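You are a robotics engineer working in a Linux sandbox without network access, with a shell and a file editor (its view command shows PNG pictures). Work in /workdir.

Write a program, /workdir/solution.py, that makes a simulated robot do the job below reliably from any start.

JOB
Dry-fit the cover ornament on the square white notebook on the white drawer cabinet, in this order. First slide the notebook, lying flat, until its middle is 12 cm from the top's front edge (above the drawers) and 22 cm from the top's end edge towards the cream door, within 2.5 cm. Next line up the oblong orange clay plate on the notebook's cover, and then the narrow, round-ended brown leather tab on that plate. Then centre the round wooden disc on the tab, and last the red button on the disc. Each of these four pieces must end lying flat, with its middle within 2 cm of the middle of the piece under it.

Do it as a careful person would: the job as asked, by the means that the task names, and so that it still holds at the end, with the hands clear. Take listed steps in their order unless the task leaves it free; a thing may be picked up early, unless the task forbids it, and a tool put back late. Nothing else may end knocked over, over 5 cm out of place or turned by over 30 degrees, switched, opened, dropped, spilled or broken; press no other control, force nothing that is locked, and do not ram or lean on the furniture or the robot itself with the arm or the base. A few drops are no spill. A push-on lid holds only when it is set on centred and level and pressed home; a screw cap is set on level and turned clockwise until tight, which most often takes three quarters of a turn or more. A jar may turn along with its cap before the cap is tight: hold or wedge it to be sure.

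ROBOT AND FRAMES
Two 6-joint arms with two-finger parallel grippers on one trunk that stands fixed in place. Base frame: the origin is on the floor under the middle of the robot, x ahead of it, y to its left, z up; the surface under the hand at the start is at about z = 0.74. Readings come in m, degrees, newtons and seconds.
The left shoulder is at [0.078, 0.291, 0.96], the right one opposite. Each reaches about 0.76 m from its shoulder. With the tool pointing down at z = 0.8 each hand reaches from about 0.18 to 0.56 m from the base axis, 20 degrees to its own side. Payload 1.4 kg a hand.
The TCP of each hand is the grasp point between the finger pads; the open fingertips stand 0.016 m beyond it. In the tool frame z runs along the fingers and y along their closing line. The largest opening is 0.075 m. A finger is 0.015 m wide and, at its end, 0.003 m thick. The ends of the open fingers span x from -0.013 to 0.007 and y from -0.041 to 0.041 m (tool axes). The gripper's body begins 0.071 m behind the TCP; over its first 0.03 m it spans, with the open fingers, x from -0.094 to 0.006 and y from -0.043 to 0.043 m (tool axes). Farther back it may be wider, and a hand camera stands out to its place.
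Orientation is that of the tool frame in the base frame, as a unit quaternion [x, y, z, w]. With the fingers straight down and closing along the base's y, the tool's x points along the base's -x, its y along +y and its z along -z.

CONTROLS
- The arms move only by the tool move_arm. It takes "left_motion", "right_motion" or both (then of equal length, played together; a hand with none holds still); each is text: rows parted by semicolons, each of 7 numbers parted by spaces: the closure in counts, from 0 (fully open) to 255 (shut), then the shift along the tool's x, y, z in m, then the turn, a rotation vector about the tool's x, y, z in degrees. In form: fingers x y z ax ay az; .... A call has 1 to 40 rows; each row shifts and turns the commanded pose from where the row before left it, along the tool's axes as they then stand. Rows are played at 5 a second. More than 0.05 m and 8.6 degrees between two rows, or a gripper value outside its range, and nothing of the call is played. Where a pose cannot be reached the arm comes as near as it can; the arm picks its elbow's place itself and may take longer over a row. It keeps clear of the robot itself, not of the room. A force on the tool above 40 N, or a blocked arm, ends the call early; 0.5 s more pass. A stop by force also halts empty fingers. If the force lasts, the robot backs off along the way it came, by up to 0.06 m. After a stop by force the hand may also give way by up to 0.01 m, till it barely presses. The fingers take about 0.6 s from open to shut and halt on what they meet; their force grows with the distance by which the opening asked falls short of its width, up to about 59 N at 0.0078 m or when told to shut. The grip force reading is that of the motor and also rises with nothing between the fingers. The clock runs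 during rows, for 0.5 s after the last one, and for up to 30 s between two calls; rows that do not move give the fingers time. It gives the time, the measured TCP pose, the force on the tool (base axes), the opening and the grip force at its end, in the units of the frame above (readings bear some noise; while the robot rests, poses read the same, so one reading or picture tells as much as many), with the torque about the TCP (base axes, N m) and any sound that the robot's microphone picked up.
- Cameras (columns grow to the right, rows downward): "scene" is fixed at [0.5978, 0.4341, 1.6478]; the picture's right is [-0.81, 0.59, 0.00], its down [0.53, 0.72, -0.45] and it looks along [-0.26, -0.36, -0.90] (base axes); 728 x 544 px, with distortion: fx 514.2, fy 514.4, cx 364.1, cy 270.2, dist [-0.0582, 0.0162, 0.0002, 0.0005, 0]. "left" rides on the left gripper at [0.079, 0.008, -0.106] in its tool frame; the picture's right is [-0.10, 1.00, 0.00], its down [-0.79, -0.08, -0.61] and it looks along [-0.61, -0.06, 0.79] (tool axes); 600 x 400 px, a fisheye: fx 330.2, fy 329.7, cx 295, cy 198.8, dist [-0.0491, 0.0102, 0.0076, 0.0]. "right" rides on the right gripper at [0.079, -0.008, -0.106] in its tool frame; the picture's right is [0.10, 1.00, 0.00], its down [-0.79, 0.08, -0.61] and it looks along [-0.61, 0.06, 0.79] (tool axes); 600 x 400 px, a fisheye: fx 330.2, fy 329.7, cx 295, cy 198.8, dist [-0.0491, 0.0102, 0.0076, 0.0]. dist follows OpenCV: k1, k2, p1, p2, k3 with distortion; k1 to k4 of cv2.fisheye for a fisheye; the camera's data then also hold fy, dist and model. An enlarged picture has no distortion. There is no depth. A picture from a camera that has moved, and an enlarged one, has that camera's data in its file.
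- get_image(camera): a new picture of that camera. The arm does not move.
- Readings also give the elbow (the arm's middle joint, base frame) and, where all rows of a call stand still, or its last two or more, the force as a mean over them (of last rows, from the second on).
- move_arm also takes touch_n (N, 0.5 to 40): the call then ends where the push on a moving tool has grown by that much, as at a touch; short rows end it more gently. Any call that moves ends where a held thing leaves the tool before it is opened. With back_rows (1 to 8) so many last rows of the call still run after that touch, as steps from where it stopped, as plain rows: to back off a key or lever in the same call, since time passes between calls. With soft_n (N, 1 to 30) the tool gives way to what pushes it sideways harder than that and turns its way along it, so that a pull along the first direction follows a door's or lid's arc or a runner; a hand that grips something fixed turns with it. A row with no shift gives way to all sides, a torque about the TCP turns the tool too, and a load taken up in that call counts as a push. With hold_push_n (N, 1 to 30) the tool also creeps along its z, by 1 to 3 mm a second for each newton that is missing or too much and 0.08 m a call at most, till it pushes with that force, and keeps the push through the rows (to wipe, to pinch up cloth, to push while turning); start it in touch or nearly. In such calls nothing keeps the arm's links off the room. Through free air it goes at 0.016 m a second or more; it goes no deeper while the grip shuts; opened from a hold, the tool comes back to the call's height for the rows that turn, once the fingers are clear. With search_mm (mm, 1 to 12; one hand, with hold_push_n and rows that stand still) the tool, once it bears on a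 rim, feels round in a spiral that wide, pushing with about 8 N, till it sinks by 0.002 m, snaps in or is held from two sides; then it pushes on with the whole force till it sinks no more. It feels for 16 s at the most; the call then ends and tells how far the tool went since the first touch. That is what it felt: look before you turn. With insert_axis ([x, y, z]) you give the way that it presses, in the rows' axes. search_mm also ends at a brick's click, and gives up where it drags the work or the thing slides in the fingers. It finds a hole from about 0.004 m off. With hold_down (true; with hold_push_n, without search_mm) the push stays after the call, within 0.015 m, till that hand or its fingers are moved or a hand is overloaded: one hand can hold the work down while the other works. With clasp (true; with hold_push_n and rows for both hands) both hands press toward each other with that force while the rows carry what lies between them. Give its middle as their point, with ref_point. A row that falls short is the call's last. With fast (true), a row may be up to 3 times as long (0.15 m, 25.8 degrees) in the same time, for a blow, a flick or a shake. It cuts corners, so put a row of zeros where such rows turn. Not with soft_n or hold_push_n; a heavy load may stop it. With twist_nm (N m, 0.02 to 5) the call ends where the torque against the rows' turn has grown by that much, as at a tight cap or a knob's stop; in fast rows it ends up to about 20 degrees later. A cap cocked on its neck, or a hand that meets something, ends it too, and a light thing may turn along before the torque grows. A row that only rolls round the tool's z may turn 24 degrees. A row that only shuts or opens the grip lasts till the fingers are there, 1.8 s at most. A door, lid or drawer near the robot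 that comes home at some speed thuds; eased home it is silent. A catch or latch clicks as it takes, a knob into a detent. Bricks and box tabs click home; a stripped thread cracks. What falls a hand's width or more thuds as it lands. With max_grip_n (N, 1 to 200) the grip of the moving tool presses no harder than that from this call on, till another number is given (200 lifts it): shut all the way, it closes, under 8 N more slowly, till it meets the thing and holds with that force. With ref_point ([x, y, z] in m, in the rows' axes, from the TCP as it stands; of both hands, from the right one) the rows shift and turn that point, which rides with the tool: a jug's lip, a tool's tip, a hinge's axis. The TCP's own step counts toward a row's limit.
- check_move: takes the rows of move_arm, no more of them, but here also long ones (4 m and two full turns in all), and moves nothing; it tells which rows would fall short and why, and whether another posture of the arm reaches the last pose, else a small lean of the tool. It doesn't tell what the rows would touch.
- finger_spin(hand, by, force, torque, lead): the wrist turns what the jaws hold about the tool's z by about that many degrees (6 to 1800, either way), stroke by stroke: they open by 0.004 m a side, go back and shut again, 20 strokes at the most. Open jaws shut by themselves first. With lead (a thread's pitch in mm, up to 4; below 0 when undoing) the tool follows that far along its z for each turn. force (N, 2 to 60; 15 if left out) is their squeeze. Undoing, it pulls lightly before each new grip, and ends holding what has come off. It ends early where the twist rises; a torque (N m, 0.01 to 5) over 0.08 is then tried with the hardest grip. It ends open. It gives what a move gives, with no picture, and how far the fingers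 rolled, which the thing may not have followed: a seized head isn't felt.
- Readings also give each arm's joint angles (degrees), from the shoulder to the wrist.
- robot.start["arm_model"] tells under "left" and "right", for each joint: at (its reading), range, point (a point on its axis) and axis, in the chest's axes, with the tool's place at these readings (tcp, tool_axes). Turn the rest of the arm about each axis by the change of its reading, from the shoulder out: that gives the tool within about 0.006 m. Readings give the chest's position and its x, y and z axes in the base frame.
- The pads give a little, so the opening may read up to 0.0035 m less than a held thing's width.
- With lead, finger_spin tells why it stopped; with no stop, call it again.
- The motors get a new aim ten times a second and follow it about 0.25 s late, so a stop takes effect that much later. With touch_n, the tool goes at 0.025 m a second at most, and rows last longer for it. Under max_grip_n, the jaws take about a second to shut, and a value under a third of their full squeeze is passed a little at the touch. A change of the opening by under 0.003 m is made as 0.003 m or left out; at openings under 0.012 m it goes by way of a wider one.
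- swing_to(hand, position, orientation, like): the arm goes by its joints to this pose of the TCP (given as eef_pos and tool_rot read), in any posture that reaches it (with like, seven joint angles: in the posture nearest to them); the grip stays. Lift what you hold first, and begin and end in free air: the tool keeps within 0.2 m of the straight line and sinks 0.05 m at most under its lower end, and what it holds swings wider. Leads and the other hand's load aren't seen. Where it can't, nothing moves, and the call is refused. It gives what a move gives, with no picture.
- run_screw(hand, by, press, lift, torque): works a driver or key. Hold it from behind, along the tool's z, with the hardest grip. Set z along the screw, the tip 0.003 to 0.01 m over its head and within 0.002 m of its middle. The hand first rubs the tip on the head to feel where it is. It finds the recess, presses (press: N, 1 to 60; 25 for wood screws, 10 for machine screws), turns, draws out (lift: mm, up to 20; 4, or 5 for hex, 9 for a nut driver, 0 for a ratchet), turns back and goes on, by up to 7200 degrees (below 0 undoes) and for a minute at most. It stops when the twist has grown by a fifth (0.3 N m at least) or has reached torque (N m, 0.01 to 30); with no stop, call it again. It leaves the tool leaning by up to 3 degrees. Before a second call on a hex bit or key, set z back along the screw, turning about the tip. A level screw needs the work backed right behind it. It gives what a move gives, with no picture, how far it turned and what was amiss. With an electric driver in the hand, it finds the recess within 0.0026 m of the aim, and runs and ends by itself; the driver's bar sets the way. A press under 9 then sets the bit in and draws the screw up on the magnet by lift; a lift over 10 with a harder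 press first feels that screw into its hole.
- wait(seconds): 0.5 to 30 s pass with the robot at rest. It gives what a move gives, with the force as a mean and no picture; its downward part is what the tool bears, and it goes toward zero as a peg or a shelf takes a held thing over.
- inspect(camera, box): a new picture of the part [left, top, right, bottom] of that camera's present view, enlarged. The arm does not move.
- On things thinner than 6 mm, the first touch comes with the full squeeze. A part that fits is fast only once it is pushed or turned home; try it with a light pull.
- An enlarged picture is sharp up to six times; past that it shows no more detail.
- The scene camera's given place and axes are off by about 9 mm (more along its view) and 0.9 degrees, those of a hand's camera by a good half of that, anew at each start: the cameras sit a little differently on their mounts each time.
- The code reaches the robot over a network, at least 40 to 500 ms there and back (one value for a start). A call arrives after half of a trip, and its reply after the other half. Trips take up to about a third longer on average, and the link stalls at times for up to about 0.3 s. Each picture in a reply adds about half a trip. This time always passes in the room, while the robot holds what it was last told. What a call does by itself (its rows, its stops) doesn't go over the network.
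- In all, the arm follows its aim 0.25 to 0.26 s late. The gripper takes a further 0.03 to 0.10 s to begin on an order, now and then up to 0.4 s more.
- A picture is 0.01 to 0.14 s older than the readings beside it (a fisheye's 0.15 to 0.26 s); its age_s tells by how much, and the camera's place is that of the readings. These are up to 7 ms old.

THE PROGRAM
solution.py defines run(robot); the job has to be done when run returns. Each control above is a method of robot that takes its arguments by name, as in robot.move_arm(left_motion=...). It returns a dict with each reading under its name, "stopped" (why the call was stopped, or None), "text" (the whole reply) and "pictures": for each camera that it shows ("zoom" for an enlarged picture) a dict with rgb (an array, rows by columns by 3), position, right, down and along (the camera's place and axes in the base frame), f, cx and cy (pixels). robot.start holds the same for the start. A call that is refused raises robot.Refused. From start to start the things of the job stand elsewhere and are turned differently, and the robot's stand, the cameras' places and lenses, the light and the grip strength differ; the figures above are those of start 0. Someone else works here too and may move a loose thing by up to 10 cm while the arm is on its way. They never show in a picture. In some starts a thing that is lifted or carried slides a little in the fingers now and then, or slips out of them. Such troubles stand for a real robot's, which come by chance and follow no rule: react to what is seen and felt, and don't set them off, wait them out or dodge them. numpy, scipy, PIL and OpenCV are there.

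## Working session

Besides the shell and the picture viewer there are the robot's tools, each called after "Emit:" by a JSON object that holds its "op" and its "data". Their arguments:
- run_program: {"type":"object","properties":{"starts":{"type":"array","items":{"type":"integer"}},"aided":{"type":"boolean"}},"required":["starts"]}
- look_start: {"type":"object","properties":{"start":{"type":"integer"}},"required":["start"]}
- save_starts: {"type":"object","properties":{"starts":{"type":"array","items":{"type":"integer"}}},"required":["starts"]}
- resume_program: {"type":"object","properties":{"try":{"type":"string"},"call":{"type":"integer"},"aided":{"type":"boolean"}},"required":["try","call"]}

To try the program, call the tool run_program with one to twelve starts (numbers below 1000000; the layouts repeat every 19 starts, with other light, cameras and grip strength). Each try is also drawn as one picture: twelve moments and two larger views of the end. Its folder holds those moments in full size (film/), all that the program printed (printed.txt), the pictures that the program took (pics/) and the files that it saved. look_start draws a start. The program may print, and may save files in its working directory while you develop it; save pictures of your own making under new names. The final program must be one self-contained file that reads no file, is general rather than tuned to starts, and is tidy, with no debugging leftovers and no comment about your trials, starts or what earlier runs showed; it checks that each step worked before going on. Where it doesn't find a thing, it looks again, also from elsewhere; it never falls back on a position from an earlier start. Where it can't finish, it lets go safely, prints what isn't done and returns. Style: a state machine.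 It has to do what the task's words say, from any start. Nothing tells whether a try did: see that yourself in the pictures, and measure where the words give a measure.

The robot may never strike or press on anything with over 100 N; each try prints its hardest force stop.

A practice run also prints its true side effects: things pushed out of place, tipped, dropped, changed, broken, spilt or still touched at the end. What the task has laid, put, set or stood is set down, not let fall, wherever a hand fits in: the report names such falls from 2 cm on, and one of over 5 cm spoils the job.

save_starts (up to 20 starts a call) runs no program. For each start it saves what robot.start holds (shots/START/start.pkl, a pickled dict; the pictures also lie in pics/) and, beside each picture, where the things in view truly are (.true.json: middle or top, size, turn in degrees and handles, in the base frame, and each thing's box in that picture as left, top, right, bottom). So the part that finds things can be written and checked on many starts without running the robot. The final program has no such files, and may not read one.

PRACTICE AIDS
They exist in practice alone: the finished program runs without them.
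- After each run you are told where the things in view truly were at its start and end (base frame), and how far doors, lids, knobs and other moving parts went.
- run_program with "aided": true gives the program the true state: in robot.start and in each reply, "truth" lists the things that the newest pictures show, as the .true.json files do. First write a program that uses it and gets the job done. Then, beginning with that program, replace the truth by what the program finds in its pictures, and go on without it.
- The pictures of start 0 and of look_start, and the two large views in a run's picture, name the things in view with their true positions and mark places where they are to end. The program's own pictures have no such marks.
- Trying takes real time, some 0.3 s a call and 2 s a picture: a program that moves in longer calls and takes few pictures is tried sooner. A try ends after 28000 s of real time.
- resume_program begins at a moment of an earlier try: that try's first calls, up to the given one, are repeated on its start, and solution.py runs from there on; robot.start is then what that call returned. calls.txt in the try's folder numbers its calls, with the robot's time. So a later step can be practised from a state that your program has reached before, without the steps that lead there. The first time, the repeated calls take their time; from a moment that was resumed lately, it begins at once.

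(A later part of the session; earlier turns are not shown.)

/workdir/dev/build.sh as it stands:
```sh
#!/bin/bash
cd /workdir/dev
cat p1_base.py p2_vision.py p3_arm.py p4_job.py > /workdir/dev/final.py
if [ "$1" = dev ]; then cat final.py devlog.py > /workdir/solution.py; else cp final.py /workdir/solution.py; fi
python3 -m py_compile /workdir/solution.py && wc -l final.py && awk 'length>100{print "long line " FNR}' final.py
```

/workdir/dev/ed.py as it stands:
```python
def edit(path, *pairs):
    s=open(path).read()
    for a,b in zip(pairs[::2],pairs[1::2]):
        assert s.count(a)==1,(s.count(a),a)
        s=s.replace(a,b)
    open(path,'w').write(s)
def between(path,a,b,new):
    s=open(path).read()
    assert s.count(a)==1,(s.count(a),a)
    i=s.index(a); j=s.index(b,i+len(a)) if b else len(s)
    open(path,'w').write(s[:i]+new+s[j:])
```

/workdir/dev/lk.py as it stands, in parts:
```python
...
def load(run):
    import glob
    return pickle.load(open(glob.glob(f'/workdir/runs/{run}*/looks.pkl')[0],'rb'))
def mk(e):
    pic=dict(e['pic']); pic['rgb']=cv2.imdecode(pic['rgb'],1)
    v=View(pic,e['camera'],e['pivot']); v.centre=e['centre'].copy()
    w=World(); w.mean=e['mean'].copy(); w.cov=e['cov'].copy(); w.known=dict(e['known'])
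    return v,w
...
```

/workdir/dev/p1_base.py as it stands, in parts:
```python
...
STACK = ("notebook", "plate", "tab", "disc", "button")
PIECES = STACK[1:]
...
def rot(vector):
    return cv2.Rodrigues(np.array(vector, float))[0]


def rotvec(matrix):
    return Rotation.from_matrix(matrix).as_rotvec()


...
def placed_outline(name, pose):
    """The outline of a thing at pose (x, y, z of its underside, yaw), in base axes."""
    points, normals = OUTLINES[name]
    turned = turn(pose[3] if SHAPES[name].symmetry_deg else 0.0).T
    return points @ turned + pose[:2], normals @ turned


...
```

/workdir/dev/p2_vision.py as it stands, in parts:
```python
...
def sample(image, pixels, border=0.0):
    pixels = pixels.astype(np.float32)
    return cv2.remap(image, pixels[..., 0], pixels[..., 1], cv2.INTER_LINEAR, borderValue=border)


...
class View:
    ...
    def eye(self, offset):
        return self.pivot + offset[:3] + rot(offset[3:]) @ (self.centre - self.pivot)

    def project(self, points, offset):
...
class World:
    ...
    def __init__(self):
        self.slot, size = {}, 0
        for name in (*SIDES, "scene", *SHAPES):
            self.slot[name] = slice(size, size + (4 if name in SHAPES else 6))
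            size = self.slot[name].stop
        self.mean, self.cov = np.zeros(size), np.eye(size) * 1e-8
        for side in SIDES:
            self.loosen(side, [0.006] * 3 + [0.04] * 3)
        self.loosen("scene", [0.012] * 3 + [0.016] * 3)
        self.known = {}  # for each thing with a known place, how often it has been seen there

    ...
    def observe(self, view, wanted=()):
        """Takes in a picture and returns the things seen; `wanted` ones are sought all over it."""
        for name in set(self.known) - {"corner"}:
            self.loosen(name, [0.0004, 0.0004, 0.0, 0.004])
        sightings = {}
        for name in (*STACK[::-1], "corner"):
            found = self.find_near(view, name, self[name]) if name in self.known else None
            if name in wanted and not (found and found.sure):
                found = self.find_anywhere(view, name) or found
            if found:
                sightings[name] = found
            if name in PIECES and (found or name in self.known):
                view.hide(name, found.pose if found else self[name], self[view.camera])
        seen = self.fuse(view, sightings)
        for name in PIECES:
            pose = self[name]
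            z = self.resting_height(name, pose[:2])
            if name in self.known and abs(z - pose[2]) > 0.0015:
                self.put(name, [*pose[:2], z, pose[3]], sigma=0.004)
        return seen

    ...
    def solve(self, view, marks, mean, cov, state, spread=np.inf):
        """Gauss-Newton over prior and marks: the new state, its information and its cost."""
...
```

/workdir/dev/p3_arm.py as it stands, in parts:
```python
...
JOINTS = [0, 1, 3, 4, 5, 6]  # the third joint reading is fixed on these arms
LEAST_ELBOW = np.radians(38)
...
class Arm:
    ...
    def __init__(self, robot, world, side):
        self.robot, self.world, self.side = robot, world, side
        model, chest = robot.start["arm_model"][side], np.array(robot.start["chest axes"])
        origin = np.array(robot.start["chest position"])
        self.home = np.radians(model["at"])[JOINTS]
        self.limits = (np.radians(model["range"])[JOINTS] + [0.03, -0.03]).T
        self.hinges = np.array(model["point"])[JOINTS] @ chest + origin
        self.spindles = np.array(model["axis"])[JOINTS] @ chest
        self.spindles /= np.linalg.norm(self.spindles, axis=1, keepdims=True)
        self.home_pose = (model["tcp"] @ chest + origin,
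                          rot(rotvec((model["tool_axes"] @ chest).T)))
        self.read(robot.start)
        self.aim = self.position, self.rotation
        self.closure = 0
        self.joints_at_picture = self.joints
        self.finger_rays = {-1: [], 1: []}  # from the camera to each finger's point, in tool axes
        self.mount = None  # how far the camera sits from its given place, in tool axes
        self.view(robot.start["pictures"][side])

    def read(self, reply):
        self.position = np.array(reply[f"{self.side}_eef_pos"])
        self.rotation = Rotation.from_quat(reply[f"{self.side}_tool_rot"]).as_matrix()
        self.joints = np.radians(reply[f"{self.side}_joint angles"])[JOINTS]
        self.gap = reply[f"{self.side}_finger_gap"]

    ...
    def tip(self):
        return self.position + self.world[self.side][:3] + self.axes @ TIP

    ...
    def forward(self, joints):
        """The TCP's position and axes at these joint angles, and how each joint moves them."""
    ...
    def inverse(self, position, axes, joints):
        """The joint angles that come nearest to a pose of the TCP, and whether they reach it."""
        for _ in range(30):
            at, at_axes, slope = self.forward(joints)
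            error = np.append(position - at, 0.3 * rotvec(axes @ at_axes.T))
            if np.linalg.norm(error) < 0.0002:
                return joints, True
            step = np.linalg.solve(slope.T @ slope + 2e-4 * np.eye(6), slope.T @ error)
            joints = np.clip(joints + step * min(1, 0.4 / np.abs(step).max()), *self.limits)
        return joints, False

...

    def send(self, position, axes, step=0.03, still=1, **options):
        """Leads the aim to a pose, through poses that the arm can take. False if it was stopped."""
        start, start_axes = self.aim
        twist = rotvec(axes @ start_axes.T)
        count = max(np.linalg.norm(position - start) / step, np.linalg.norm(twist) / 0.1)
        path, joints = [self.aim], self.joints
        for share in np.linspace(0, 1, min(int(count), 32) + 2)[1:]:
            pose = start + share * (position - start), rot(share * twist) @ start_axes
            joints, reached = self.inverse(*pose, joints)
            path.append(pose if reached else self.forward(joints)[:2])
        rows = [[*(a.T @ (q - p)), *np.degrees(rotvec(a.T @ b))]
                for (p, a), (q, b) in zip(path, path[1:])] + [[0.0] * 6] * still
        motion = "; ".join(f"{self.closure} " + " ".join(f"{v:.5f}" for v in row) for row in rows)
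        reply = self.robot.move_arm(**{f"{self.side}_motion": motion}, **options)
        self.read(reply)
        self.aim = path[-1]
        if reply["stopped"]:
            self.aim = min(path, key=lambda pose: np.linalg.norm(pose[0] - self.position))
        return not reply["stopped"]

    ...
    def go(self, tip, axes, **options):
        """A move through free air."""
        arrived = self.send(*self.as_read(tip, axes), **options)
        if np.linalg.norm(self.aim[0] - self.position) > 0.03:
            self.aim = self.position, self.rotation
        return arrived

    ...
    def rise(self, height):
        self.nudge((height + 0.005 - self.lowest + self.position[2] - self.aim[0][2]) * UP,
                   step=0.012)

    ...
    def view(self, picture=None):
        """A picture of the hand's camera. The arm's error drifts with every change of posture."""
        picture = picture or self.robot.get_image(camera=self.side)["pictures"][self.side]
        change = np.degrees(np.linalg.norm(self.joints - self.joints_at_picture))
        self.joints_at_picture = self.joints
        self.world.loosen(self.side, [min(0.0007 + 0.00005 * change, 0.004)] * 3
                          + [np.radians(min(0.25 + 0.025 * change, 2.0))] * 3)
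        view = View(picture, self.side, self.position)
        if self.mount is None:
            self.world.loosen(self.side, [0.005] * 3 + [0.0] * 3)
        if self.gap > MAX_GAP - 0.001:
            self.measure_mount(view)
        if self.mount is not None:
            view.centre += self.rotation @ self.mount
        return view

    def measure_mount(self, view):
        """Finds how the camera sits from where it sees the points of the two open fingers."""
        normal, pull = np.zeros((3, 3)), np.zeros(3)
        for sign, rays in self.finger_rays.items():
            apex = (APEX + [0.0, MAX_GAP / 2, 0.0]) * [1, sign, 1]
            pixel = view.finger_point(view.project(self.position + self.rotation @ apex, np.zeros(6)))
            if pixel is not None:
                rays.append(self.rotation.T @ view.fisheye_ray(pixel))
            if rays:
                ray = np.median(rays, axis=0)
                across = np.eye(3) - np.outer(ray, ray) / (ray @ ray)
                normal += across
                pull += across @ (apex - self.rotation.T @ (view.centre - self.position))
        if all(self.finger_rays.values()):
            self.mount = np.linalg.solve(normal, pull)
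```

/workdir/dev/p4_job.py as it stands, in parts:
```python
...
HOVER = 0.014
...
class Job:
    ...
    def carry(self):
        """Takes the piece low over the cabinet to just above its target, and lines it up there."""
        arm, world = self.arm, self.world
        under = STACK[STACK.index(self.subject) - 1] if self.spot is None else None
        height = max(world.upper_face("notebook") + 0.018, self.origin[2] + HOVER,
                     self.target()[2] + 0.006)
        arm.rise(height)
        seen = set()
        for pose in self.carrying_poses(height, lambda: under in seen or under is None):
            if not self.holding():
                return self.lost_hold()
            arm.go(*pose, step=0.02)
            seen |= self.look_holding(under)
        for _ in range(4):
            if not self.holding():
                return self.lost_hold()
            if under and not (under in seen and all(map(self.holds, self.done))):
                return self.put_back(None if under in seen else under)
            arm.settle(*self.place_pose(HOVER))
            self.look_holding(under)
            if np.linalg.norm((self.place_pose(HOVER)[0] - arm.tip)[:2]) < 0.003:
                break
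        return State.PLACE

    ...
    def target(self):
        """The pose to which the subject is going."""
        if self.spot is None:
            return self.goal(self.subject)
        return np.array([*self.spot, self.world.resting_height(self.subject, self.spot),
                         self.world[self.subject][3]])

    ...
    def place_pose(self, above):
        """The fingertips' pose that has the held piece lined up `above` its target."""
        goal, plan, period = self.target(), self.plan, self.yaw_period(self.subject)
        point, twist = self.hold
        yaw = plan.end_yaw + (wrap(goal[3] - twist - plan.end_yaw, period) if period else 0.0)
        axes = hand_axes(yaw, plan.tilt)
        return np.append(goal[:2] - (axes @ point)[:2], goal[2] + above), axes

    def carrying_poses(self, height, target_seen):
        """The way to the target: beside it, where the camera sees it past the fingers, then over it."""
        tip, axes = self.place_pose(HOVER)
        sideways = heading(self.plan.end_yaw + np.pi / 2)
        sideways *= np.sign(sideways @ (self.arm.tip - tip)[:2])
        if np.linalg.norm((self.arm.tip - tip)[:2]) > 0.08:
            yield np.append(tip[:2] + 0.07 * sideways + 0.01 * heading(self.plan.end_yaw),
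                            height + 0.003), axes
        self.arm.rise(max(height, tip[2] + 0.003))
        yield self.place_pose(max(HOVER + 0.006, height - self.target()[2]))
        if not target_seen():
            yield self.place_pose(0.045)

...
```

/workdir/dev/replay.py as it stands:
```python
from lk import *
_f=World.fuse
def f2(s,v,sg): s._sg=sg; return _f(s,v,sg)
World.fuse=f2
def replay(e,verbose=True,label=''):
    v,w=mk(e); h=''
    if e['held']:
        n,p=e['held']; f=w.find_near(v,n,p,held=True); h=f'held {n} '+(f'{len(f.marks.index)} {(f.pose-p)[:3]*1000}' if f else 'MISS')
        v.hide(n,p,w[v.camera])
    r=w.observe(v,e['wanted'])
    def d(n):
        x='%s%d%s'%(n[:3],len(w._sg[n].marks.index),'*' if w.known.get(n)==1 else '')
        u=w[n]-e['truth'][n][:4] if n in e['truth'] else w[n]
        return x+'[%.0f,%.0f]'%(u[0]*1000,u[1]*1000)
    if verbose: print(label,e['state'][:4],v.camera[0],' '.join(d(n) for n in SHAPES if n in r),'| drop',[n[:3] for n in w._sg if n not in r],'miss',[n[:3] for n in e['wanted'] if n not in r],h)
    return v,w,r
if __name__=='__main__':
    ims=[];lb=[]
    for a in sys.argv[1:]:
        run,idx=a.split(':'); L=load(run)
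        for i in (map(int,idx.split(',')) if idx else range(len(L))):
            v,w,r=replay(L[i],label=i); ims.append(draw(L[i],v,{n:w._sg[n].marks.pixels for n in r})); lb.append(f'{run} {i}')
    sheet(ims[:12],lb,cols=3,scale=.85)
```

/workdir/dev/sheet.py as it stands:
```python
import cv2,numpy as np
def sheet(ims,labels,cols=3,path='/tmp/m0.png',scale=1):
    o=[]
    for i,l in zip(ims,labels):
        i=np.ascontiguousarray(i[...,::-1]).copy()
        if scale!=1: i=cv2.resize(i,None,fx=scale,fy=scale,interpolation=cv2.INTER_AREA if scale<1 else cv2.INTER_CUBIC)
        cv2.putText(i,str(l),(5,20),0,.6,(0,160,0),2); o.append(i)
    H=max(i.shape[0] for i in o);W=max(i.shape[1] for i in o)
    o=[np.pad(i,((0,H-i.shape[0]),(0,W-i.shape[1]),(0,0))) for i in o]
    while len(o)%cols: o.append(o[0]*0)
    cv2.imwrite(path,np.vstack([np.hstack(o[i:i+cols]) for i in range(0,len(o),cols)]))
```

```bash
cd /workdir/dev; python - <<'E'
from ed import *
edit('p3_arm.py',
'''            step = np.linalg.solve(slope.T @ slope + 2e-4 * np.eye(6), slope.T @ error)
            joints =''','''            for _ in range(2):  # the second pass leaves out the joints that are at their stops
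                step = np.linalg.solve(slope.T @ slope + 4e-4 * np.eye(6), slope.T @ error)
                slope = slope * (np.clip(joints + step, *self.limits) != joints)
            joints =''',
'''        self.limits = (np.radians(model["range"])[JOINTS] + [0.03, -0.03]).T
''','''        self.limits = (np.radians(model["range"])[JOINTS] + [0.03, -0.03]).T
        self.limits[0, 2] = LEAST_ELBOW / 2
''')
between('p3_arm.py','    def send(self','        rows = [[*(a.T','''    def send(self, position, axes, still=1, **options):
        """Leads the aim to a pose, through poses that the arm can take; False if it was stopped.
        It starts and stops gently, since the soft arm swings after a jerk."""
        start, start_axes = self.aim
        twist = rotvec(axes @ start_axes.T)
        count = max(38 * np.linalg.norm(position - start) ** 0.5, 17 * np.linalg.norm(twist))
        path, joints = [self.aim], self.joints
        for phase in np.linspace(0, 2 * np.pi, int(np.clip(count, 1, 40 - still)) + 1)[1:]:
            share = (phase - np.sin(phase)) / (2 * np.pi)
            pose = start + share * (position - start), rot(share * twist) @ start_axes
            joints, reached = self.inverse(*pose, joints)
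            pose = pose if reached else self.forward(joints)[:2]
            shift, swing = pose[0] - path[-1][0], rotvec(pose[1] @ path[-1][1].T)
            part = 1 / max(1, np.linalg.norm(shift) / 0.048, np.linalg.norm(swing) / 0.145)
            path.append((path[-1][0] + part * shift, rot(part * swing) @ path[-1][1]))
''')
s=open('p3_arm.py').read()
import re
s=re.sub(r',\s*step=0\.\d+\)',')',s)
open('p3_arm.py','w').write(s)
edit('p3_arm.py',
'''        picture = picture or self.robot.get_image(camera=self.side)["pictures"][self.side]
''','''        picture = picture or self.still_picture()
''',
'''    def measure_mount(self''','''    def still_picture(self):
        """Takes a picture once the hand has stopped swinging."""
        for _ in range(5):
            before = self.position
            self.read(self.robot.wait(seconds=0.5))
            if np.linalg.norm(self.position - before) < 0.0004:
                break
        reply = self.robot.get_image(camera=self.side)
        self.read(reply)
        return reply["pictures"][self.side]

    def measure_mount(self''')
edit('p4_job.py','arm.go(*pose, step=0.02)','arm.go(*pose)',
'''        self.arm.rise(max(height, tip[2] + 0.003))
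        yield self.place_pose(max(HOVER + 0.006, height - self.target()[2]))
''','''        above = max(2 * HOVER, height - self.target()[2])
        self.arm.rise(self.target()[2] + above)
        yield self.place_pose(above)
''')
edit('p2_vision.py','''            if name in PIECES and (found or name in self.known):
''','''            if name in STACK and (found or name in self.known):
''','[0.006] * 3 + [0.04] * 3','[0.006] * 3 + [0.05] * 3')
E
grep -n "step" p3_arm.py; ./build.sh dev; python replay.py 007_start3:1,2,3,4
```

```text
88:                step = np.linalg.solve(slope.T @ slope + 4e-4 * np.eye(6), slope.T @ error)
89:                slope = slope * (np.clip(joints + step, *self.limits) != joints)
90:            joints = np.clip(joints + step * min(1, 0.4 / np.abs(step).max()), *self.limits)
168:            steps = 2 if heights[-1] < 0.004 else 4
169:            stalled = len(heights) > steps and heights[-1 - steps] - heights[-1] < 0.0015
193:            step = np.clip(np.linalg.norm(rest), 0.008, 0.03)
194:            ahead = (pull * give + step * np.eye(2)) @ rest / np.linalg.norm(rest)
1314 final.py
long line 303
long line 316
long line 486
long line 715
long line 790
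long line 956
long line 1057
long line 1073
long line 1149
long line 1160
long line 1187
long line 1195
long line 1271
1 surv l not69*[-2,13] dis57*[-4,13] but36*[-3,12] cor40*[-1,12] | drop [] miss [] 
2 surv l not91[3,9] pla23[4,10] dis60[4,11] | drop [] miss ['cor'] 
3 surv l not72[0,11] pla70[3,8] tab54[2,8] but36[-1,11] | drop [] miss ['cor'] 
4 surv r not51[-8,13] pla70[4,9] dis58[-1,13] but36[-11,8] cor52*[-9,5] | drop [] miss [] 
```

```bash
cd /workdir/dev; python lk.py 007_start3:2,3 cols=2 s=1.3 raw=1; python - <<'E'
from lk import *
e=load('007_start3')[2]; v,w=mk(e); off=e['after'][w.slot['left']]; c=e['truth']['corner'][:4]
pts,n=placed_outline('corner',c)
for d in (-.02,-.008,-.004,0,.004,.008,.012,.02,.03):
    px=v.project(np.insert(pts+d*n,2,.74,axis=1),off)[30::6]
    print(d,px[0],' '.join(str(x) for x in sample(v.lab,px[None])[0]))
E
```

```text
-0.02 [ 266.6 -112.1] [0. 0. 0.] [0. 0. 0.] [0. 0. 0.] [86.3 -2.4 -0.7] [85.  -1.1 -0.2]
-0.008 [ 275.  -122.3] [0. 0. 0.] [0. 0. 0.] [0. 0. 0.] [0. 0. 0.] [82.7 -1.2  0.2]
-0.004 [ 277.8 -125.6] [0. 0. 0.] [0. 0. 0.] [0. 0. 0.] [0. 0. 0.] [80.3  0.   0.8]
0 [ 280.6 -128.9] [0. 0. 0.] [0. 0. 0.] [0. 0. 0.] [0. 0. 0.] [85.3 -1.5 -0.2]
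0.004 [ 283.5 -132.2] [0. 0. 0.] [0. 0. 0.] [0. 0. 0.] [0. 0. 0.] [85.3 -1.6 -0.2]
0.008 [ 286.3 -135.4] [0. 0. 0.] [0. 0. 0.] [0. 0. 0.] [0. 0. 0.] [85.3 -2.1  0. ]
0.012 [ 289.1 -138.6] [0. 0. 0.] [0. 0. 0.] [0. 0. 0.] [0. 0. 0.] [77.2 -1.3  4. ]
0.02 [ 294.7 -145. ] [0. 0. 0.] [0. 0. 0.] [0. 0. 0.] [0. 0. 0.] [79.4 -1.5  3.2]
0.03 [ 301.8 -152.8] [0. 0. 0.] [0. 0. 0.] [0. 0. 0.] [0. 0. 0.] [64.7 -0.5 12.6]
```

View /tmp/m0.png

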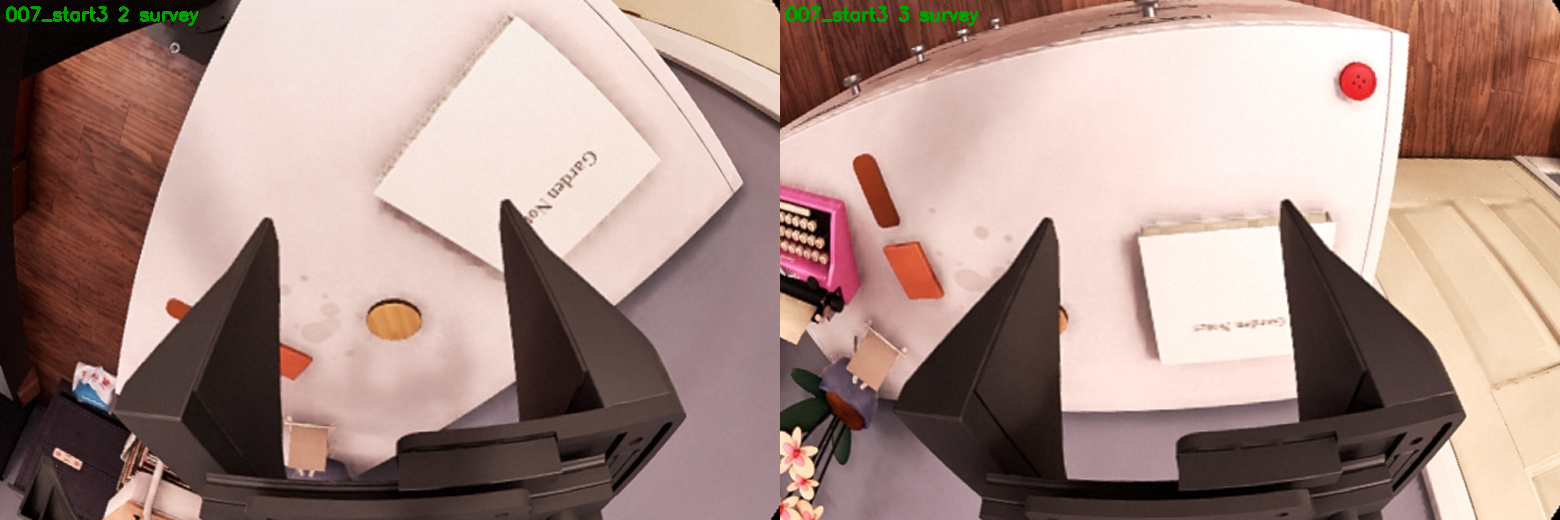

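Emit:
{"op": "run_program", "data": {"starts": [1,3,4,5,6,7], "aided": true}}

```text
start 1: the program ran to its end; ended at 8 s after 4 calls; force stops 0; side effects: none; picture: runs/008_start1/film.png
truly, at the start (base frame, m): notebook middle [0.53, 0.09, 0.75], turned 180.0 degrees; side cabinet top top [0.512, -0.15, 0.74], turned -90.0 degrees; polymer clay slab middle [0.511, -0.189, 0.744], turned 180.0 degrees; stiff leather tab middle [0.398, -0.239, 0.741], turned 180.0 degrees; wooden magnet blank middle [0.545, -0.063, 0.744], turned -95.0 degrees; coat button middle [0.319, 0.154, 0.742], turned -37.0 degrees; typewriter a key middle [0.408, -0.317, 0.772], slid to -0.0 (shut 0.0, open 0.003); typewriter z key middle [0.389, -0.323, 0.766], slid to -0.0 (shut 0.0, open 0.003); typewriter q key middle [0.423, -0.317, 0.778], slid to -0.0 (shut 0.0, open 0.003); typewriter s key middle [0.403, -0.329, 0.772], slid to -0.0 (shut 0.0, open 0.003); typewriter w key middle [0.419, -0.328, 0.778], slid to -0.0 (shut 0.0, open 0.003); typewriter x key middle [0.385, -0.335, 0.766], slid to -0.0 (shut 0.0, open 0.003); typewriter d key middle [0.398, -0.341, 0.772], slid to -0.0 (shut 0.0, open 0.003); typewriter e key middle [0.414, -0.34, 0.778], slid to -0.0 (shut 0.0, open 0.003); typewriter c key middle [0.38, -0.347, 0.766], slid to -0.0 (shut 0.0, open 0.003); typewriter f key middle [0.393, -0.353, 0.772], slid to -0.0 (shut 0.0, open 0.003)
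truly, at the end (base frame, m): notebook middle [0.53, 0.09, 0.75], turned 180.0 degrees; side cabinet top top [0.512, -0.15, 0.74], turned -90.0 degrees; polymer clay slab middle [0.511, -0.189, 0.744], turned 180.0 degrees; stiff leather tab middle [0.398, -0.239, 0.741], turned 180.0 degrees; wooden magnet blank middle [0.545, -0.063, 0.744], turned -95.0 degrees; coat button middle [0.319, 0.154, 0.742], turned -37.0 degrees; typewriter q key middle [0.423, -0.317, 0.778], slid to -0.0 (shut 0.0, open 0.003); typewriter a key middle [0.408, -0.317, 0.772], slid to -0.0 (shut 0.0, open 0.003); typewriter z key middle [0.389, -0.323, 0.766], slid to -0.0 (shut 0.0, open 0.003); typewriter w key middle [0.419, -0.328, 0.778], slid to -0.0 (shut 0.0, open 0.003); typewriter s key middle [0.403, -0.329, 0.772], slid to -0.0 (shut 0.0, open 0.003); typewriter e key middle [0.414, -0.34, 0.778], slid to -0.0 (shut 0.0, open 0.003); typewriter x key middle [0.385, -0.335, 0.766], slid to -0.0 (shut 0.0, open 0.003); typewriter d key middle [0.398, -0.341, 0.772], slid to -0.0 (shut 0.0, open 0.003); typewriter r key middle [0.409, -0.352, 0.778], slid to -0.0 (shut 0.0, open 0.003); typewriter c key middle [0.38, -0.347, 0.766], slid to -0.0 (shut 0.0, open 0.003)
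truly, parts that move: typewriter a key slides from 0 (shut) to 3 (open) mm: -0 at the start, -0 to -0 on the way, -0 at the end; typewriter z key slides from 0 (shut) to 3 (open) mm: -0 at the start, -0 to -0 on the way, -0 at the end; typewriter q key slides from 0 (shut) to 3 (open) mm: -0 at the start, -0 to -0 on the way, -0 at the end; typewriter s key slides from 0 (shut) to 3 (open) mm: -0 at the start, -0 to -0 on the way, -0 at the end; typewriter w key slides from 0 (shut) to 3 (open) mm: -0 at the start, -0 to -0 on the way, -0 at the end; typewriter x key slides from 0 (shut) to 3 (open) mm: -0 at the start, -0 to -0 on the way, -0 at the end; typewriter d key slides from 0 (shut) to 3 (open) mm: -0 at the start, -0 to -0 on the way, -0 at the end; typewriter e key slides from 0 (shut) to 3 (open) mm: -0 at the start, -0 to -0 on the way, -0 at the end
Traceback (most recent call last):
  File "solution.py", line 1382, in run
    try: job.run()
         ~~~~~~~^^
  File "solution.py", line 866, in run
    state = getattr(self, state.name.lower())()
  File "solution.py", line 1378, in _st
    return f()
  File "solution.py", line 882, in survey
    self.world.observe(arm.view(), self.unsure())
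                       ~~~~~~~~^^
  File "solution.py", line 760, in view
    picture = picture or self.still_picture()
                         ~~~~~~~~~~~~~~~~~~^^
  File "solution.py", line 782, in still_picture
    self.read(reply)
    ~~~~~~~~~^^^^^^^
  File "solution.py", line 577, in read
    self.position = np.array(reply[f"{self.side}_eef_pos"])
                             ~~~~~^^^^^^^^^^^^^^^^^^^^^^^^
KeyError: 'right_eef_pos'

sur | calls 4 looks 0

start 3: the program ran to its end; ended at 4 s after 3 calls; force stops 0; side effects: none; picture: runs/008_start3/film.png
truly, at the start (base frame, m): notebook middle [0.53, 0.14, 0.75], turned 180.0 degrees; side cabinet top top [0.512, -0.1, 0.74], turned -90.0 degrees; polymer clay slab middle [0.476, -0.181, 0.744], turned 180.0 degrees; stiff leather tab middle [0.381, -0.184, 0.741], turned 180.0 degrees; wooden magnet blank middle [0.546, -0.053, 0.744], turned 137.0 degrees; coat button middle [0.337, 0.235, 0.742], turned 146.0 degrees; typewriter q key middle [0.423, -0.267, 0.778], slid to -0.0 (shut 0.0, open 0.003); typewriter a key middle [0.408, -0.267, 0.772], slid to -0.0 (shut 0.0, open 0.003); typewriter z key middle [0.389, -0.273, 0.766], slid to -0.0 (shut 0.0, open 0.003); typewriter w key middle [0.419, -0.278, 0.778], slid to -0.0 (shut 0.0, open 0.003); typewriter s key middle [0.403, -0.279, 0.772], slid to -0.0 (shut 0.0, open 0.003); typewriter e key middle [0.414, -0.29, 0.778], slid to -0.0 (shut 0.0, open 0.003); typewriter x key middle [0.385, -0.285, 0.766], slid to -0.0 (shut 0.0, open 0.003); typewriter d key middle [0.398, -0.291, 0.772], slid to -0.0 (shut 0.0, open 0.003); typewriter r key middle [0.409, -0.302, 0.778], slid to -0.0 (shut 0.0, open 0.003);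 typewriter c key middle [0.38, -0.297, 0.766], slid to -0.0 (shut 0.0, open 0.003)
truly, at the end (base frame, m): notebook middle [0.53, 0.14, 0.75], turned 180.0 degrees; side cabinet top top [0.512, -0.1, 0.74], turned -90.0 degrees; polymer clay slab middle [0.476, -0.181, 0.744], turned 180.0 degrees; stiff leather tab middle [0.381, -0.184, 0.741], turned 180.0 degrees; wooden magnet blank middle [0.546, -0.053, 0.744], turned 137.0 degrees; coat button middle [0.337, 0.235, 0.742], turned 146.0 degrees; typewriter q key middle [0.423, -0.267, 0.778], slid to -0.0 (shut 0.0, open 0.003); typewriter a key middle [0.408, -0.267, 0.772], slid to -0.0 (shut 0.0, open 0.003); typewriter w key middle [0.419, -0.278, 0.778], slid to -0.0 (shut 0.0, open 0.003); typewriter s key middle [0.403, -0.279, 0.772], slid to -0.0 (shut 0.0, open 0.003); typewriter z key middle [0.389, -0.273, 0.766], slid to -0.0 (shut 0.0, open 0.003); typewriter e key middle [0.414, -0.29, 0.778], slid to -0.0 (shut 0.0, open 0.003); typewriter d key middle [0.398, -0.291, 0.772], slid to -0.0 (shut 0.0, open 0.003); typewriter x key middle [0.385, -0.285, 0.766], slid to -0.0 (shut 0.0, open 0.003); typewriter r key middle [0.409, -0.302, 0.778], slid to -0.0 (shut 0.0, open 0.003); typewriter f key middle [0.393, -0.303, 0.772], slid to -0.0 (shut 0.0, open 0.003)
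truly, parts that move: typewriter q key slides from 0 (shut) to 3 (open) mm: -0 at the start, -0 to -0 on the way, -0 at the end; typewriter a key slides from 0 (shut) to 3 (open) mm: -0 at the start, -0 to -0 on the way, -0 at the end; typewriter z key slides from 0 (shut) to 3 (open) mm: -0 at the start, -0 to -0 on the way, -0 at the end; typewriter w key slides from 0 (shut) to 3 (open) mm: -0 at the start, -0 to -0 on the way, -0 at the end; typewriter s key slides from 0 (shut) to 3 (open) mm: -0 at the start, -0 to -0 on the way, -0 at the end; typewriter e key slides from 0 (shut) to 3 (open) mm: -0 at the start, -0 to -0 on the way, -0 at the end; typewriter x key slides from 0 (shut) to 3 (open) mm: -0 at the start, -0 to -0 on the way, -0 at the end; typewriter d key slides from 0 (shut) to 3 (open) mm: -0 at the start, -0 to -0 on the way, -0 at the end
Traceback (most recent call last):
  File "solution.py", line 1382, in run
    try: job.run()
         ~~~~~~~^^
  File "solution.py", line 866, in run
    state = getattr(self, state.name.lower())()
  File "solution.py", line 1378, in _st
    return f()
  File "solution.py", line 882, in survey
    self.world.observe(arm.view(), self.unsure())
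                       ~~~~~~~~^^
  File "solution.py", line 760, in view
    picture = picture or self.still_picture()
                         ~~~~~~~~~~~~~~~~~~^^
  File "solution.py", line 782, in still_picture
    self.read(reply)
    ~~~~~~~~~^^^^^^^
  File "solution.py", line 577, in read
    self.position = np.array(reply[f"{self.side}_eef_pos"])
                             ~~~~~^^^^^^^^^^^^^^^^^^^^^^^^
KeyError: 'right_eef_pos'

sur | calls 3 looks 0

start 4: the program ran to its end; ended at 7 s after 4 calls; force stops 0; side effects: none; picture: runs/008_start4/film.png
truly, at the start (base frame, m): notebook middle [0.53, 0.14, 0.75], turned 180.0 degrees; side cabinet top top [0.512, -0.1, 0.74], turned -90.0 degrees; polymer clay slab middle [0.475, -0.174, 0.744], turned 180.0 degrees; stiff leather tab middle [0.481, -0.117, 0.741], turned 180.0 degrees; wooden magnet blank middle [0.536, -0.056, 0.744], turned -81.0 degrees; coat button middle [0.35, 0.184, 0.742], turned 4.0 degrees; typewriter a key middle [0.408, -0.267, 0.772], slid to -0.0 (shut 0.0, open 0.003); typewriter q key middle [0.423, -0.267, 0.778], slid to -0.0 (shut 0.0, open 0.003); typewriter z key middle [0.389, -0.273, 0.766], slid to -0.0 (shut 0.0, open 0.003); typewriter s key middle [0.403, -0.279, 0.772], slid to -0.0 (shut 0.0, open 0.003); typewriter w key middle [0.419, -0.278, 0.778], slid to -0.0 (shut 0.0, open 0.003); typewriter x key middle [0.385, -0.285, 0.766], slid to -0.0 (shut 0.0, open 0.003); typewriter d key middle [0.398, -0.291, 0.772], slid to -0.0 (shut 0.0, open 0.003); typewriter e key middle [0.414, -0.29, 0.778], slid to -0.0 (shut 0.0, open 0.003); typewriter c key middle [0.38, -0.297, 0.766], slid to -0.0 (shut 0.0, open 0.003); typewriter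 f key middle [0.393, -0.303, 0.772], slid to -0.0 (shut 0.0, open 0.003)
truly, at the end (base frame, m): notebook middle [0.53, 0.14, 0.75], turned 180.0 degrees; side cabinet top top [0.512, -0.1, 0.74], turned -90.0 degrees; polymer clay slab middle [0.475, -0.174, 0.744], turned 180.0 degrees; stiff leather tab middle [0.481, -0.117, 0.741], turned 180.0 degrees; wooden magnet blank middle [0.536, -0.056, 0.744], turned -81.0 degrees; coat button middle [0.35, 0.184, 0.742], turned 4.0 degrees; typewriter q key middle [0.423, -0.267, 0.778], slid to -0.0 (shut 0.0, open 0.003); typewriter a key middle [0.408, -0.267, 0.772], slid to -0.0 (shut 0.0, open 0.003); typewriter w key middle [0.419, -0.278, 0.778], slid to -0.0 (shut 0.0, open 0.003); typewriter s key middle [0.403, -0.279, 0.772], slid to -0.0 (shut 0.0, open 0.003); typewriter z key middle [0.389, -0.273, 0.766], slid to -0.0 (shut 0.0, open 0.003); typewriter e key middle [0.414, -0.29, 0.778], slid to -0.0 (shut 0.0, open 0.003); typewriter d key middle [0.398, -0.291, 0.772], slid to -0.0 (shut 0.0, open 0.003); typewriter x key middle [0.385, -0.285, 0.766], slid to -0.0 (shut 0.0, open 0.003); typewriter r key middle [0.409, -0.302, 0.778], slid to -0.0 (shut 0.0, open 0.003); typewriter f key middle [0.393, -0.303, 0.772], slid to -0.0 (shut 0.0, open 0.003)
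truly, parts that move: typewriter a key slides from 0 (shut) to 3 (open) mm: -0 at the start, -0 to -0 on the way, -0 at the end; typewriter q key slides from 0 (shut) to 3 (open) mm: -0 at the start, -0 to -0 on the way, -0 at the end; typewriter z key slides from 0 (shut) to 3 (open) mm: -0 at the start, -0 to -0 on the way, -0 at the end; typewriter s key slides from 0 (shut) to 3 (open) mm: -0 at the start, -0 to -0 on the way, -0 at the end; typewriter w key slides from 0 (shut) to 3 (open) mm: -0 at the start, -0 to -0 on the way, -0 at the end; typewriter x key slides from 0 (shut) to 3 (open) mm: -0 at the start, -0 to -0 on the way, -0 at the end; typewriter d key slides from 0 (shut) to 3 (open) mm: -0 at the start, -0 to -0 on the way, -0 at the end; typewriter e key slides from 0 (shut) to 3 (open) mm: -0 at the start, -0 to -0 on the way, -0 at the end
Traceback (most recent call last):
  File "solution.py", line 1382, in run
    try: job.run()
         ~~~~~~~^^
  File "solution.py", line 866, in run
    state = getattr(self, state.name.lower())()
  File "solution.py", line 1378, in _st
    return f()
  File "solution.py", line 882, in survey
    self.world.observe(arm.view(), self.unsure())
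                       ~~~~~~~~^^
  File "solution.py", line 760, in view
    picture = picture or self.still_picture()
                         ~~~~~~~~~~~~~~~~~~^^
  File "solution.py", line 782, in still_picture
    self.read(reply)
    ~~~~~~~~~^^^^^^^
  File "solution.py", line 577, in read
    self.position = np.array(reply[f"{self.side}_eef_pos"])
                             ~~~~~^^^^^^^^^^^^^^^^^^^^^^^^
KeyError: 'right_eef_pos'

sur | calls 4 looks 0

start 5: the program ran to its end; ended at 7 s after 4 calls; force stops 0; side effects: none; picture: runs/008_start5/film.png
truly, at the start (base frame, m): notebook middle [0.53, 0.14, 0.75], turned 180.0 degrees; side cabinet top top [0.512, -0.1, 0.74], turned -90.0 degrees; polymer clay slab middle [0.434, -0.088, 0.744], turned 180.0 degrees; stiff leather tab middle [0.352, -0.186, 0.741], turned 180.0 degrees; wooden magnet blank middle [0.584, -0.149, 0.744], turned 29.0 degrees; coat button middle [0.452, 0.264, 0.742], turned 41.0 degrees; typewriter q key middle [0.423, -0.267, 0.778], slid to -0.0 (shut 0.0, open 0.003); typewriter a key middle [0.408, -0.267, 0.772], slid to -0.0 (shut 0.0, open 0.003); typewriter z key middle [0.389, -0.273, 0.766], slid to -0.0 (shut 0.0, open 0.003); typewriter w key middle [0.419, -0.278, 0.778], slid to -0.0 (shut 0.0, open 0.003); typewriter s key middle [0.403, -0.279, 0.772], slid to -0.0 (shut 0.0, open 0.003); typewriter e key middle [0.414, -0.29, 0.778], slid to -0.0 (shut 0.0, open 0.003); typewriter x key middle [0.385, -0.285, 0.766], slid to -0.0 (shut 0.0, open 0.003); typewriter d key middle [0.398, -0.291, 0.772], slid to -0.0 (shut 0.0, open 0.003); typewriter r key middle [0.409, -0.302, 0.778], slid to -0.0 (shut 0.0, open 0.003); typewriter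 c key middle [0.38, -0.297, 0.766], slid to -0.0 (shut 0.0, open 0.003)
truly, at the end (base frame, m): notebook middle [0.53, 0.14, 0.75], turned 180.0 degrees; side cabinet top top [0.512, -0.1, 0.74], turned -90.0 degrees; polymer clay slab middle [0.434, -0.088, 0.744], turned 180.0 degrees; stiff leather tab middle [0.352, -0.186, 0.741], turned 180.0 degrees; wooden magnet blank middle [0.584, -0.149, 0.744], turned 29.0 degrees; coat button middle [0.452, 0.264, 0.742], turned 41.0 degrees; typewriter q key middle [0.423, -0.267, 0.778], slid to -0.0 (shut 0.0, open 0.003); typewriter a key middle [0.408, -0.267, 0.772], slid to -0.0 (shut 0.0, open 0.003); typewriter w key middle [0.419, -0.278, 0.778], slid to -0.0 (shut 0.0, open 0.003); typewriter s key middle [0.403, -0.279, 0.772], slid to -0.0 (shut 0.0, open 0.003); typewriter z key middle [0.389, -0.273, 0.766], slid to -0.0 (shut 0.0, open 0.003); typewriter e key middle [0.414, -0.29, 0.778], slid to -0.0 (shut 0.0, open 0.003); typewriter d key middle [0.398, -0.291, 0.772], slid to -0.0 (shut 0.0, open 0.003); typewriter x key middle [0.385, -0.285, 0.766], slid to -0.0 (shut 0.0, open 0.003); typewriter r key middle [0.409, -0.302, 0.778], slid to -0.0 (shut 0.0, open 0.003); typewriter f key middle [0.393, -0.303, 0.772], slid to -0.0 (shut 0.0, open 0.003)
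truly, parts that move: typewriter q key slides from 0 (shut) to 3 (open) mm: -0 at the start, -0 to -0 on the way, -0 at the end; typewriter a key slides from 0 (shut) to 3 (open) mm: -0 at the start, -0 to -0 on the way, -0 at the end; typewriter z key slides from 0 (shut) to 3 (open) mm: -0 at the start, -0 to -0 on the way, -0 at the end; typewriter w key slides from 0 (shut) to 3 (open) mm: -0 at the start, -0 to -0 on the way, -0 at the end; typewriter s key slides from 0 (shut) to 3 (open) mm: -0 at the start, -0 to -0 on the way, -0 at the end; typewriter e key slides from 0 (shut) to 3 (open) mm: -0 at the start, -0 to -0 on the way, -0 at the end; typewriter x key slides from 0 (shut) to 3 (open) mm: -0 at the start, -0 to -0 on the way, -0 at the end; typewriter d key slides from 0 (shut) to 3 (open) mm: -0 at the start, -0 to -0 on the way, -0 at the end
Traceback (most recent call last):
  File "solution.py", line 1382, in run
    try: job.run()
         ~~~~~~~^^
  File "solution.py", line 866, in run
    state = getattr(self, state.name.lower())()
  File "solution.py", line 1378, in _st
    return f()
  File "solution.py", line 882, in survey
    self.world.observe(arm.view(), self.unsure())
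                       ~~~~~~~~^^
  File "solution.py", line 760, in view
    picture = picture or self.still_picture()
                         ~~~~~~~~~~~~~~~~~~^^
  File "solution.py", line 782, in still_picture
    self.read(reply)
    ~~~~~~~~~^^^^^^^
  File "solution.py", line 577, in read
    self.position = np.array(reply[f"{self.side}_eef_pos"])
                             ~~~~~^^^^^^^^^^^^^^^^^^^^^^^^
KeyError: 'right_eef_pos'

sur | calls 4 looks 0

start 6: the program ran to its end; ended at 7 s after 4 calls; force stops 0; side effects: none; picture: runs/008_start6/film.png
truly, at the start (base frame, m): notebook middle [0.58, 0.09, 0.75], turned 180.0 degrees; side cabinet top top [0.562, -0.15, 0.74], turned -90.0 degrees; polymer clay slab middle [0.448, -0.111, 0.744], turned 180.0 degrees; stiff leather tab middle [0.498, -0.218, 0.741], turned 180.0 degrees; wooden magnet blank middle [0.597, -0.18, 0.744], turned -102.0 degrees; coat button middle [0.377, 0.142, 0.742], turned 159.0 degrees; typewriter z key middle [0.439, -0.323, 0.766], slid to -0.0 (shut 0.0, open 0.003); typewriter a key middle [0.458, -0.317, 0.772], slid to -0.0 (shut 0.0, open 0.003); typewriter q key middle [0.473, -0.317, 0.778], slid to -0.0 (shut 0.0, open 0.003); typewriter s key middle [0.453, -0.329, 0.772], slid to -0.0 (shut 0.0, open 0.003); typewriter x key middle [0.435, -0.335, 0.766], slid to -0.0 (shut 0.0, open 0.003); typewriter w key middle [0.469, -0.328, 0.778], slid to -0.0 (shut 0.0, open 0.003); typewriter d key middle [0.448, -0.341, 0.772], slid to -0.0 (shut 0.0, open 0.003); typewriter c key middle [0.43, -0.347, 0.766], slid to -0.0 (shut 0.0, open 0.003); typewriter e key middle [0.464, -0.34, 0.778], slid to -0.0 (shut 0.0, open 0.003);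 typewriter space bar middle [0.413, -0.354, 0.762], slid to -0.0 (shut 0.0, open 0.003)
truly, at the end (base frame, m): notebook middle [0.58, 0.09, 0.75], turned 180.0 degrees; side cabinet top top [0.562, -0.15, 0.74], turned -90.0 degrees; polymer clay slab middle [0.448, -0.111, 0.744], turned 180.0 degrees; stiff leather tab middle [0.498, -0.218, 0.741], turned 180.0 degrees; wooden magnet blank middle [0.597, -0.18, 0.744], turned -102.0 degrees; coat button middle [0.377, 0.142, 0.742], turned 159.0 degrees; typewriter a key middle [0.458, -0.317, 0.772], slid to -0.0 (shut 0.0, open 0.003); typewriter z key middle [0.439, -0.323, 0.766], slid to -0.0 (shut 0.0, open 0.003); typewriter q key middle [0.473, -0.317, 0.778], slid to -0.0 (shut 0.0, open 0.003); typewriter s key middle [0.453, -0.329, 0.772], slid to -0.0 (shut 0.0, open 0.003); typewriter x key middle [0.435, -0.335, 0.766], slid to -0.0 (shut 0.0, open 0.003); typewriter w key middle [0.469, -0.328, 0.778], slid to -0.0 (shut 0.0, open 0.003); typewriter d key middle [0.448, -0.341, 0.772], slid to -0.0 (shut 0.0, open 0.003); typewriter e key middle [0.464, -0.34, 0.778], slid to -0.0 (shut 0.0, open 0.003); typewriter c key middle [0.43, -0.347, 0.766], slid to -0.0 (shut 0.0, open 0.003); typewriter space bar middle [0.413, -0.354, 0.762], slid to -0.0 (shut 0.0, open 0.003)
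truly, parts that move: typewriter z key slides from 0 (shut) to 3 (open) mm: -0 at the start, -0 to -0 on the way, -0 at the end; typewriter a key slides from 0 (shut) to 3 (open) mm: -0 at the start, -0 to -0 on the way, -0 at the end; typewriter q key slides from 0 (shut) to 3 (open) mm: -0 at the start, -0 to -0 on the way, -0 at the end; typewriter s key slides from 0 (shut) to 3 (open) mm: -0 at the start, -0 to -0 on the way, -0 at the end; typewriter x key slides from 0 (shut) to 3 (open) mm: -0 at the start, -0 to -0 on the way, -0 at the end; typewriter w key slides from 0 (shut) to 3 (open) mm: -0 at the start, -0 to -0 on the way, -0 at the end; typewriter d key slides from 0 (shut) to 3 (open) mm: -0 at the start, -0 to -0 on the way, -0 at the end; typewriter c key slides from 0 (shut) to 3 (open) mm: -0 at the start, -0 to -0 on the way, -0 at the end
Traceback (most recent call last):
  File "solution.py", line 1382, in run
    try: job.run()
         ~~~~~~~^^
  File "solution.py", line 866, in run
    state = getattr(self, state.name.lower())()
  File "solution.py", line 1378, in _st
    return f()
  File "solution.py", line 882, in survey
    self.world.observe(arm.view(), self.unsure())
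                       ~~~~~~~~^^
  File "solution.py", line 760, in view
    picture = picture or self.still_picture()
                         ~~~~~~~~~~~~~~~~~~^^
  File "solution.py", line 782, in still_picture
    self.read(reply)
    ~~~~~~~~~^^^^^^^
  File "solution.py", line 577, in read
    self.position = np.array(reply[f"{self.side}_eef_pos"])
                             ~~~~~^^^^^^^^^^^^^^^^^^^^^^^^
KeyError: 'right_eef_pos'

sur | calls 4 looks 0

start 7: the program ran to its end; ended at 8 s after 4 calls; force stops 0; side effects: none; picture: runs/008_start7/film.png
truly, at the start (base frame, m): notebook middle [0.484, 0.071, 0.75], turned 90.0 degrees; side cabinet top top [0.512, -0.15, 0.74], turned -90.0 degrees; polymer clay slab middle [0.373, -0.117, 0.744], turned 180.0 degrees; stiff leather tab middle [0.361, -0.248, 0.741], turned 180.0 degrees; wooden magnet blank middle [0.476, -0.214, 0.744], turned 62.0 degrees; coat button middle [0.343, 0.171, 0.742], turned -163.0 degrees; typewriter a key middle [0.408, -0.317, 0.772], slid to -0.0 (shut 0.0, open 0.003); typewriter z key middle [0.389, -0.323, 0.766], slid to -0.0 (shut 0.0, open 0.003); typewriter q key middle [0.423, -0.317, 0.778], slid to -0.0 (shut 0.0, open 0.003); typewriter s key middle [0.403, -0.329, 0.772], slid to -0.0 (shut 0.0, open 0.003); typewriter w key middle [0.419, -0.328, 0.778], slid to -0.0 (shut 0.0, open 0.003); typewriter x key middle [0.385, -0.335, 0.766], slid to -0.0 (shut 0.0, open 0.003); typewriter d key middle [0.398, -0.341, 0.772], slid to -0.0 (shut 0.0, open 0.003); typewriter e key middle [0.414, -0.34, 0.778], slid to -0.0 (shut 0.0, open 0.003); typewriter c key middle [0.38, -0.347, 0.766], slid to -0.0 (shut 0.0, open 0.003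); typewriter space bar middle [0.363, -0.354, 0.762], slid to -0.0 (shut 0.0, open 0.003)
truly, at the end (base frame, m): notebook middle [0.484, 0.071, 0.75], turned 90.0 degrees; side cabinet top top [0.512, -0.15, 0.74], turned -90.0 degrees; polymer clay slab middle [0.373, -0.117, 0.744], turned 180.0 degrees; stiff leather tab middle [0.361, -0.248, 0.741], turned 180.0 degrees; wooden magnet blank middle [0.476, -0.214, 0.744], turned 62.0 degrees; coat button middle [0.343, 0.171, 0.742], turned -163.0 degrees; typewriter q key middle [0.423, -0.317, 0.778], slid to -0.0 (shut 0.0, open 0.003); typewriter a key middle [0.408, -0.317, 0.772], slid to -0.0 (shut 0.0, open 0.003); typewriter z key middle [0.389, -0.323, 0.766], slid to -0.0 (shut 0.0, open 0.003); typewriter w key middle [0.419, -0.328, 0.778], slid to -0.0 (shut 0.0, open 0.003); typewriter s key middle [0.403, -0.329, 0.772], slid to -0.0 (shut 0.0, open 0.003); typewriter e key middle [0.414, -0.34, 0.778], slid to -0.0 (shut 0.0, open 0.003); typewriter x key middle [0.385, -0.335, 0.766], slid to -0.0 (shut 0.0, open 0.003); typewriter d key middle [0.398, -0.341, 0.772], slid to -0.0 (shut 0.0, open 0.003); typewriter r key middle [0.409, -0.352, 0.778], slid to -0.0 (shut 0.0, open 0.003); typewriter c key middle [0.38, -0.347, 0.766], slid to -0.0 (shut 0.0, open 0.003)
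truly, parts that move: typewriter a key slides from 0 (shut) to 3 (open) mm: -0 at the start, -0 to -0 on the way, -0 at the end; typewriter z key slides from 0 (shut) to 3 (open) mm: -0 at the start, -0 to -0 on the way, -0 at the end; typewriter q key slides from 0 (shut) to 3 (open) mm: -0 at the start, -0 to -0 on the way, -0 at the end; typewriter s key slides from 0 (shut) to 3 (open) mm: -0 at the start, -0 to -0 on the way, -0 at the end; typewriter w key slides from 0 (shut) to 3 (open) mm: -0 at the start, -0 to -0 on the way, -0 at the end; typewriter x key slides from 0 (shut) to 3 (open) mm: -0 at the start, -0 to -0 on the way, -0 at the end; typewriter d key slides from 0 (shut) to 3 (open) mm: -0 at the start, -0 to -0 on the way, -0 at the end; typewriter e key slides from 0 (shut) to 3 (open) mm: -0 at the start, -0 to -0 on the way, -0 at the end
Traceback (most recent call last):
  File "solution.py", line 1382, in run
    try: job.run()
         ~~~~~~~^^
  File "solution.py", line 866, in run
    state = getattr(self, state.name.lower())()
  File "solution.py", line 1378, in _st
    return f()
  File "solution.py", line 882, in survey
    self.world.observe(arm.view(), self.unsure())
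                       ~~~~~~~~^^
  File "solution.py", line 760, in view
    picture = picture or self.still_picture()
                         ~~~~~~~~~~~~~~~~~~^^
  File "solution.py", line 782, in still_picture
    self.read(reply)
    ~~~~~~~~~^^^^^^^
  File "solution.py", line 577, in read
    self.position = np.array(reply[f"{self.side}_eef_pos"])
                             ~~~~~^^^^^^^^^^^^^^^^^^^^^^^^
KeyError: 'right_eef_pos'

sur | calls 4 looks 0
```

```bash
cd /workdir/dev; python - <<'E'
from ed import *
edit('p3_arm.py','''        reply = self.robot.get_image(camera=self.side)
        self.read(reply)
        return reply["pictures"][self.side]
''','''        return self.robot.get_image(camera=self.side)["pictures"][self.side]
''')
E
./build.sh dev | head -1; rm -rf ../runs/008_*; cat > ov.sh <<'E'
#!/bin/bash
# overview of a run
grep -v '^     mv' /workdir/runs/$1*/dev.txt | grep -v 'STATE choose' | sed -e 's/ spot None//; s/ off \[-\?0\. *-\?0\.\]//; s/| drop \[\] missed \[\]/|/; s/call //; s/  LOOK/ L/' | cut -c1-${2:-170}
E
chmod +x ov.sh
```

```text
1312 final.py
```

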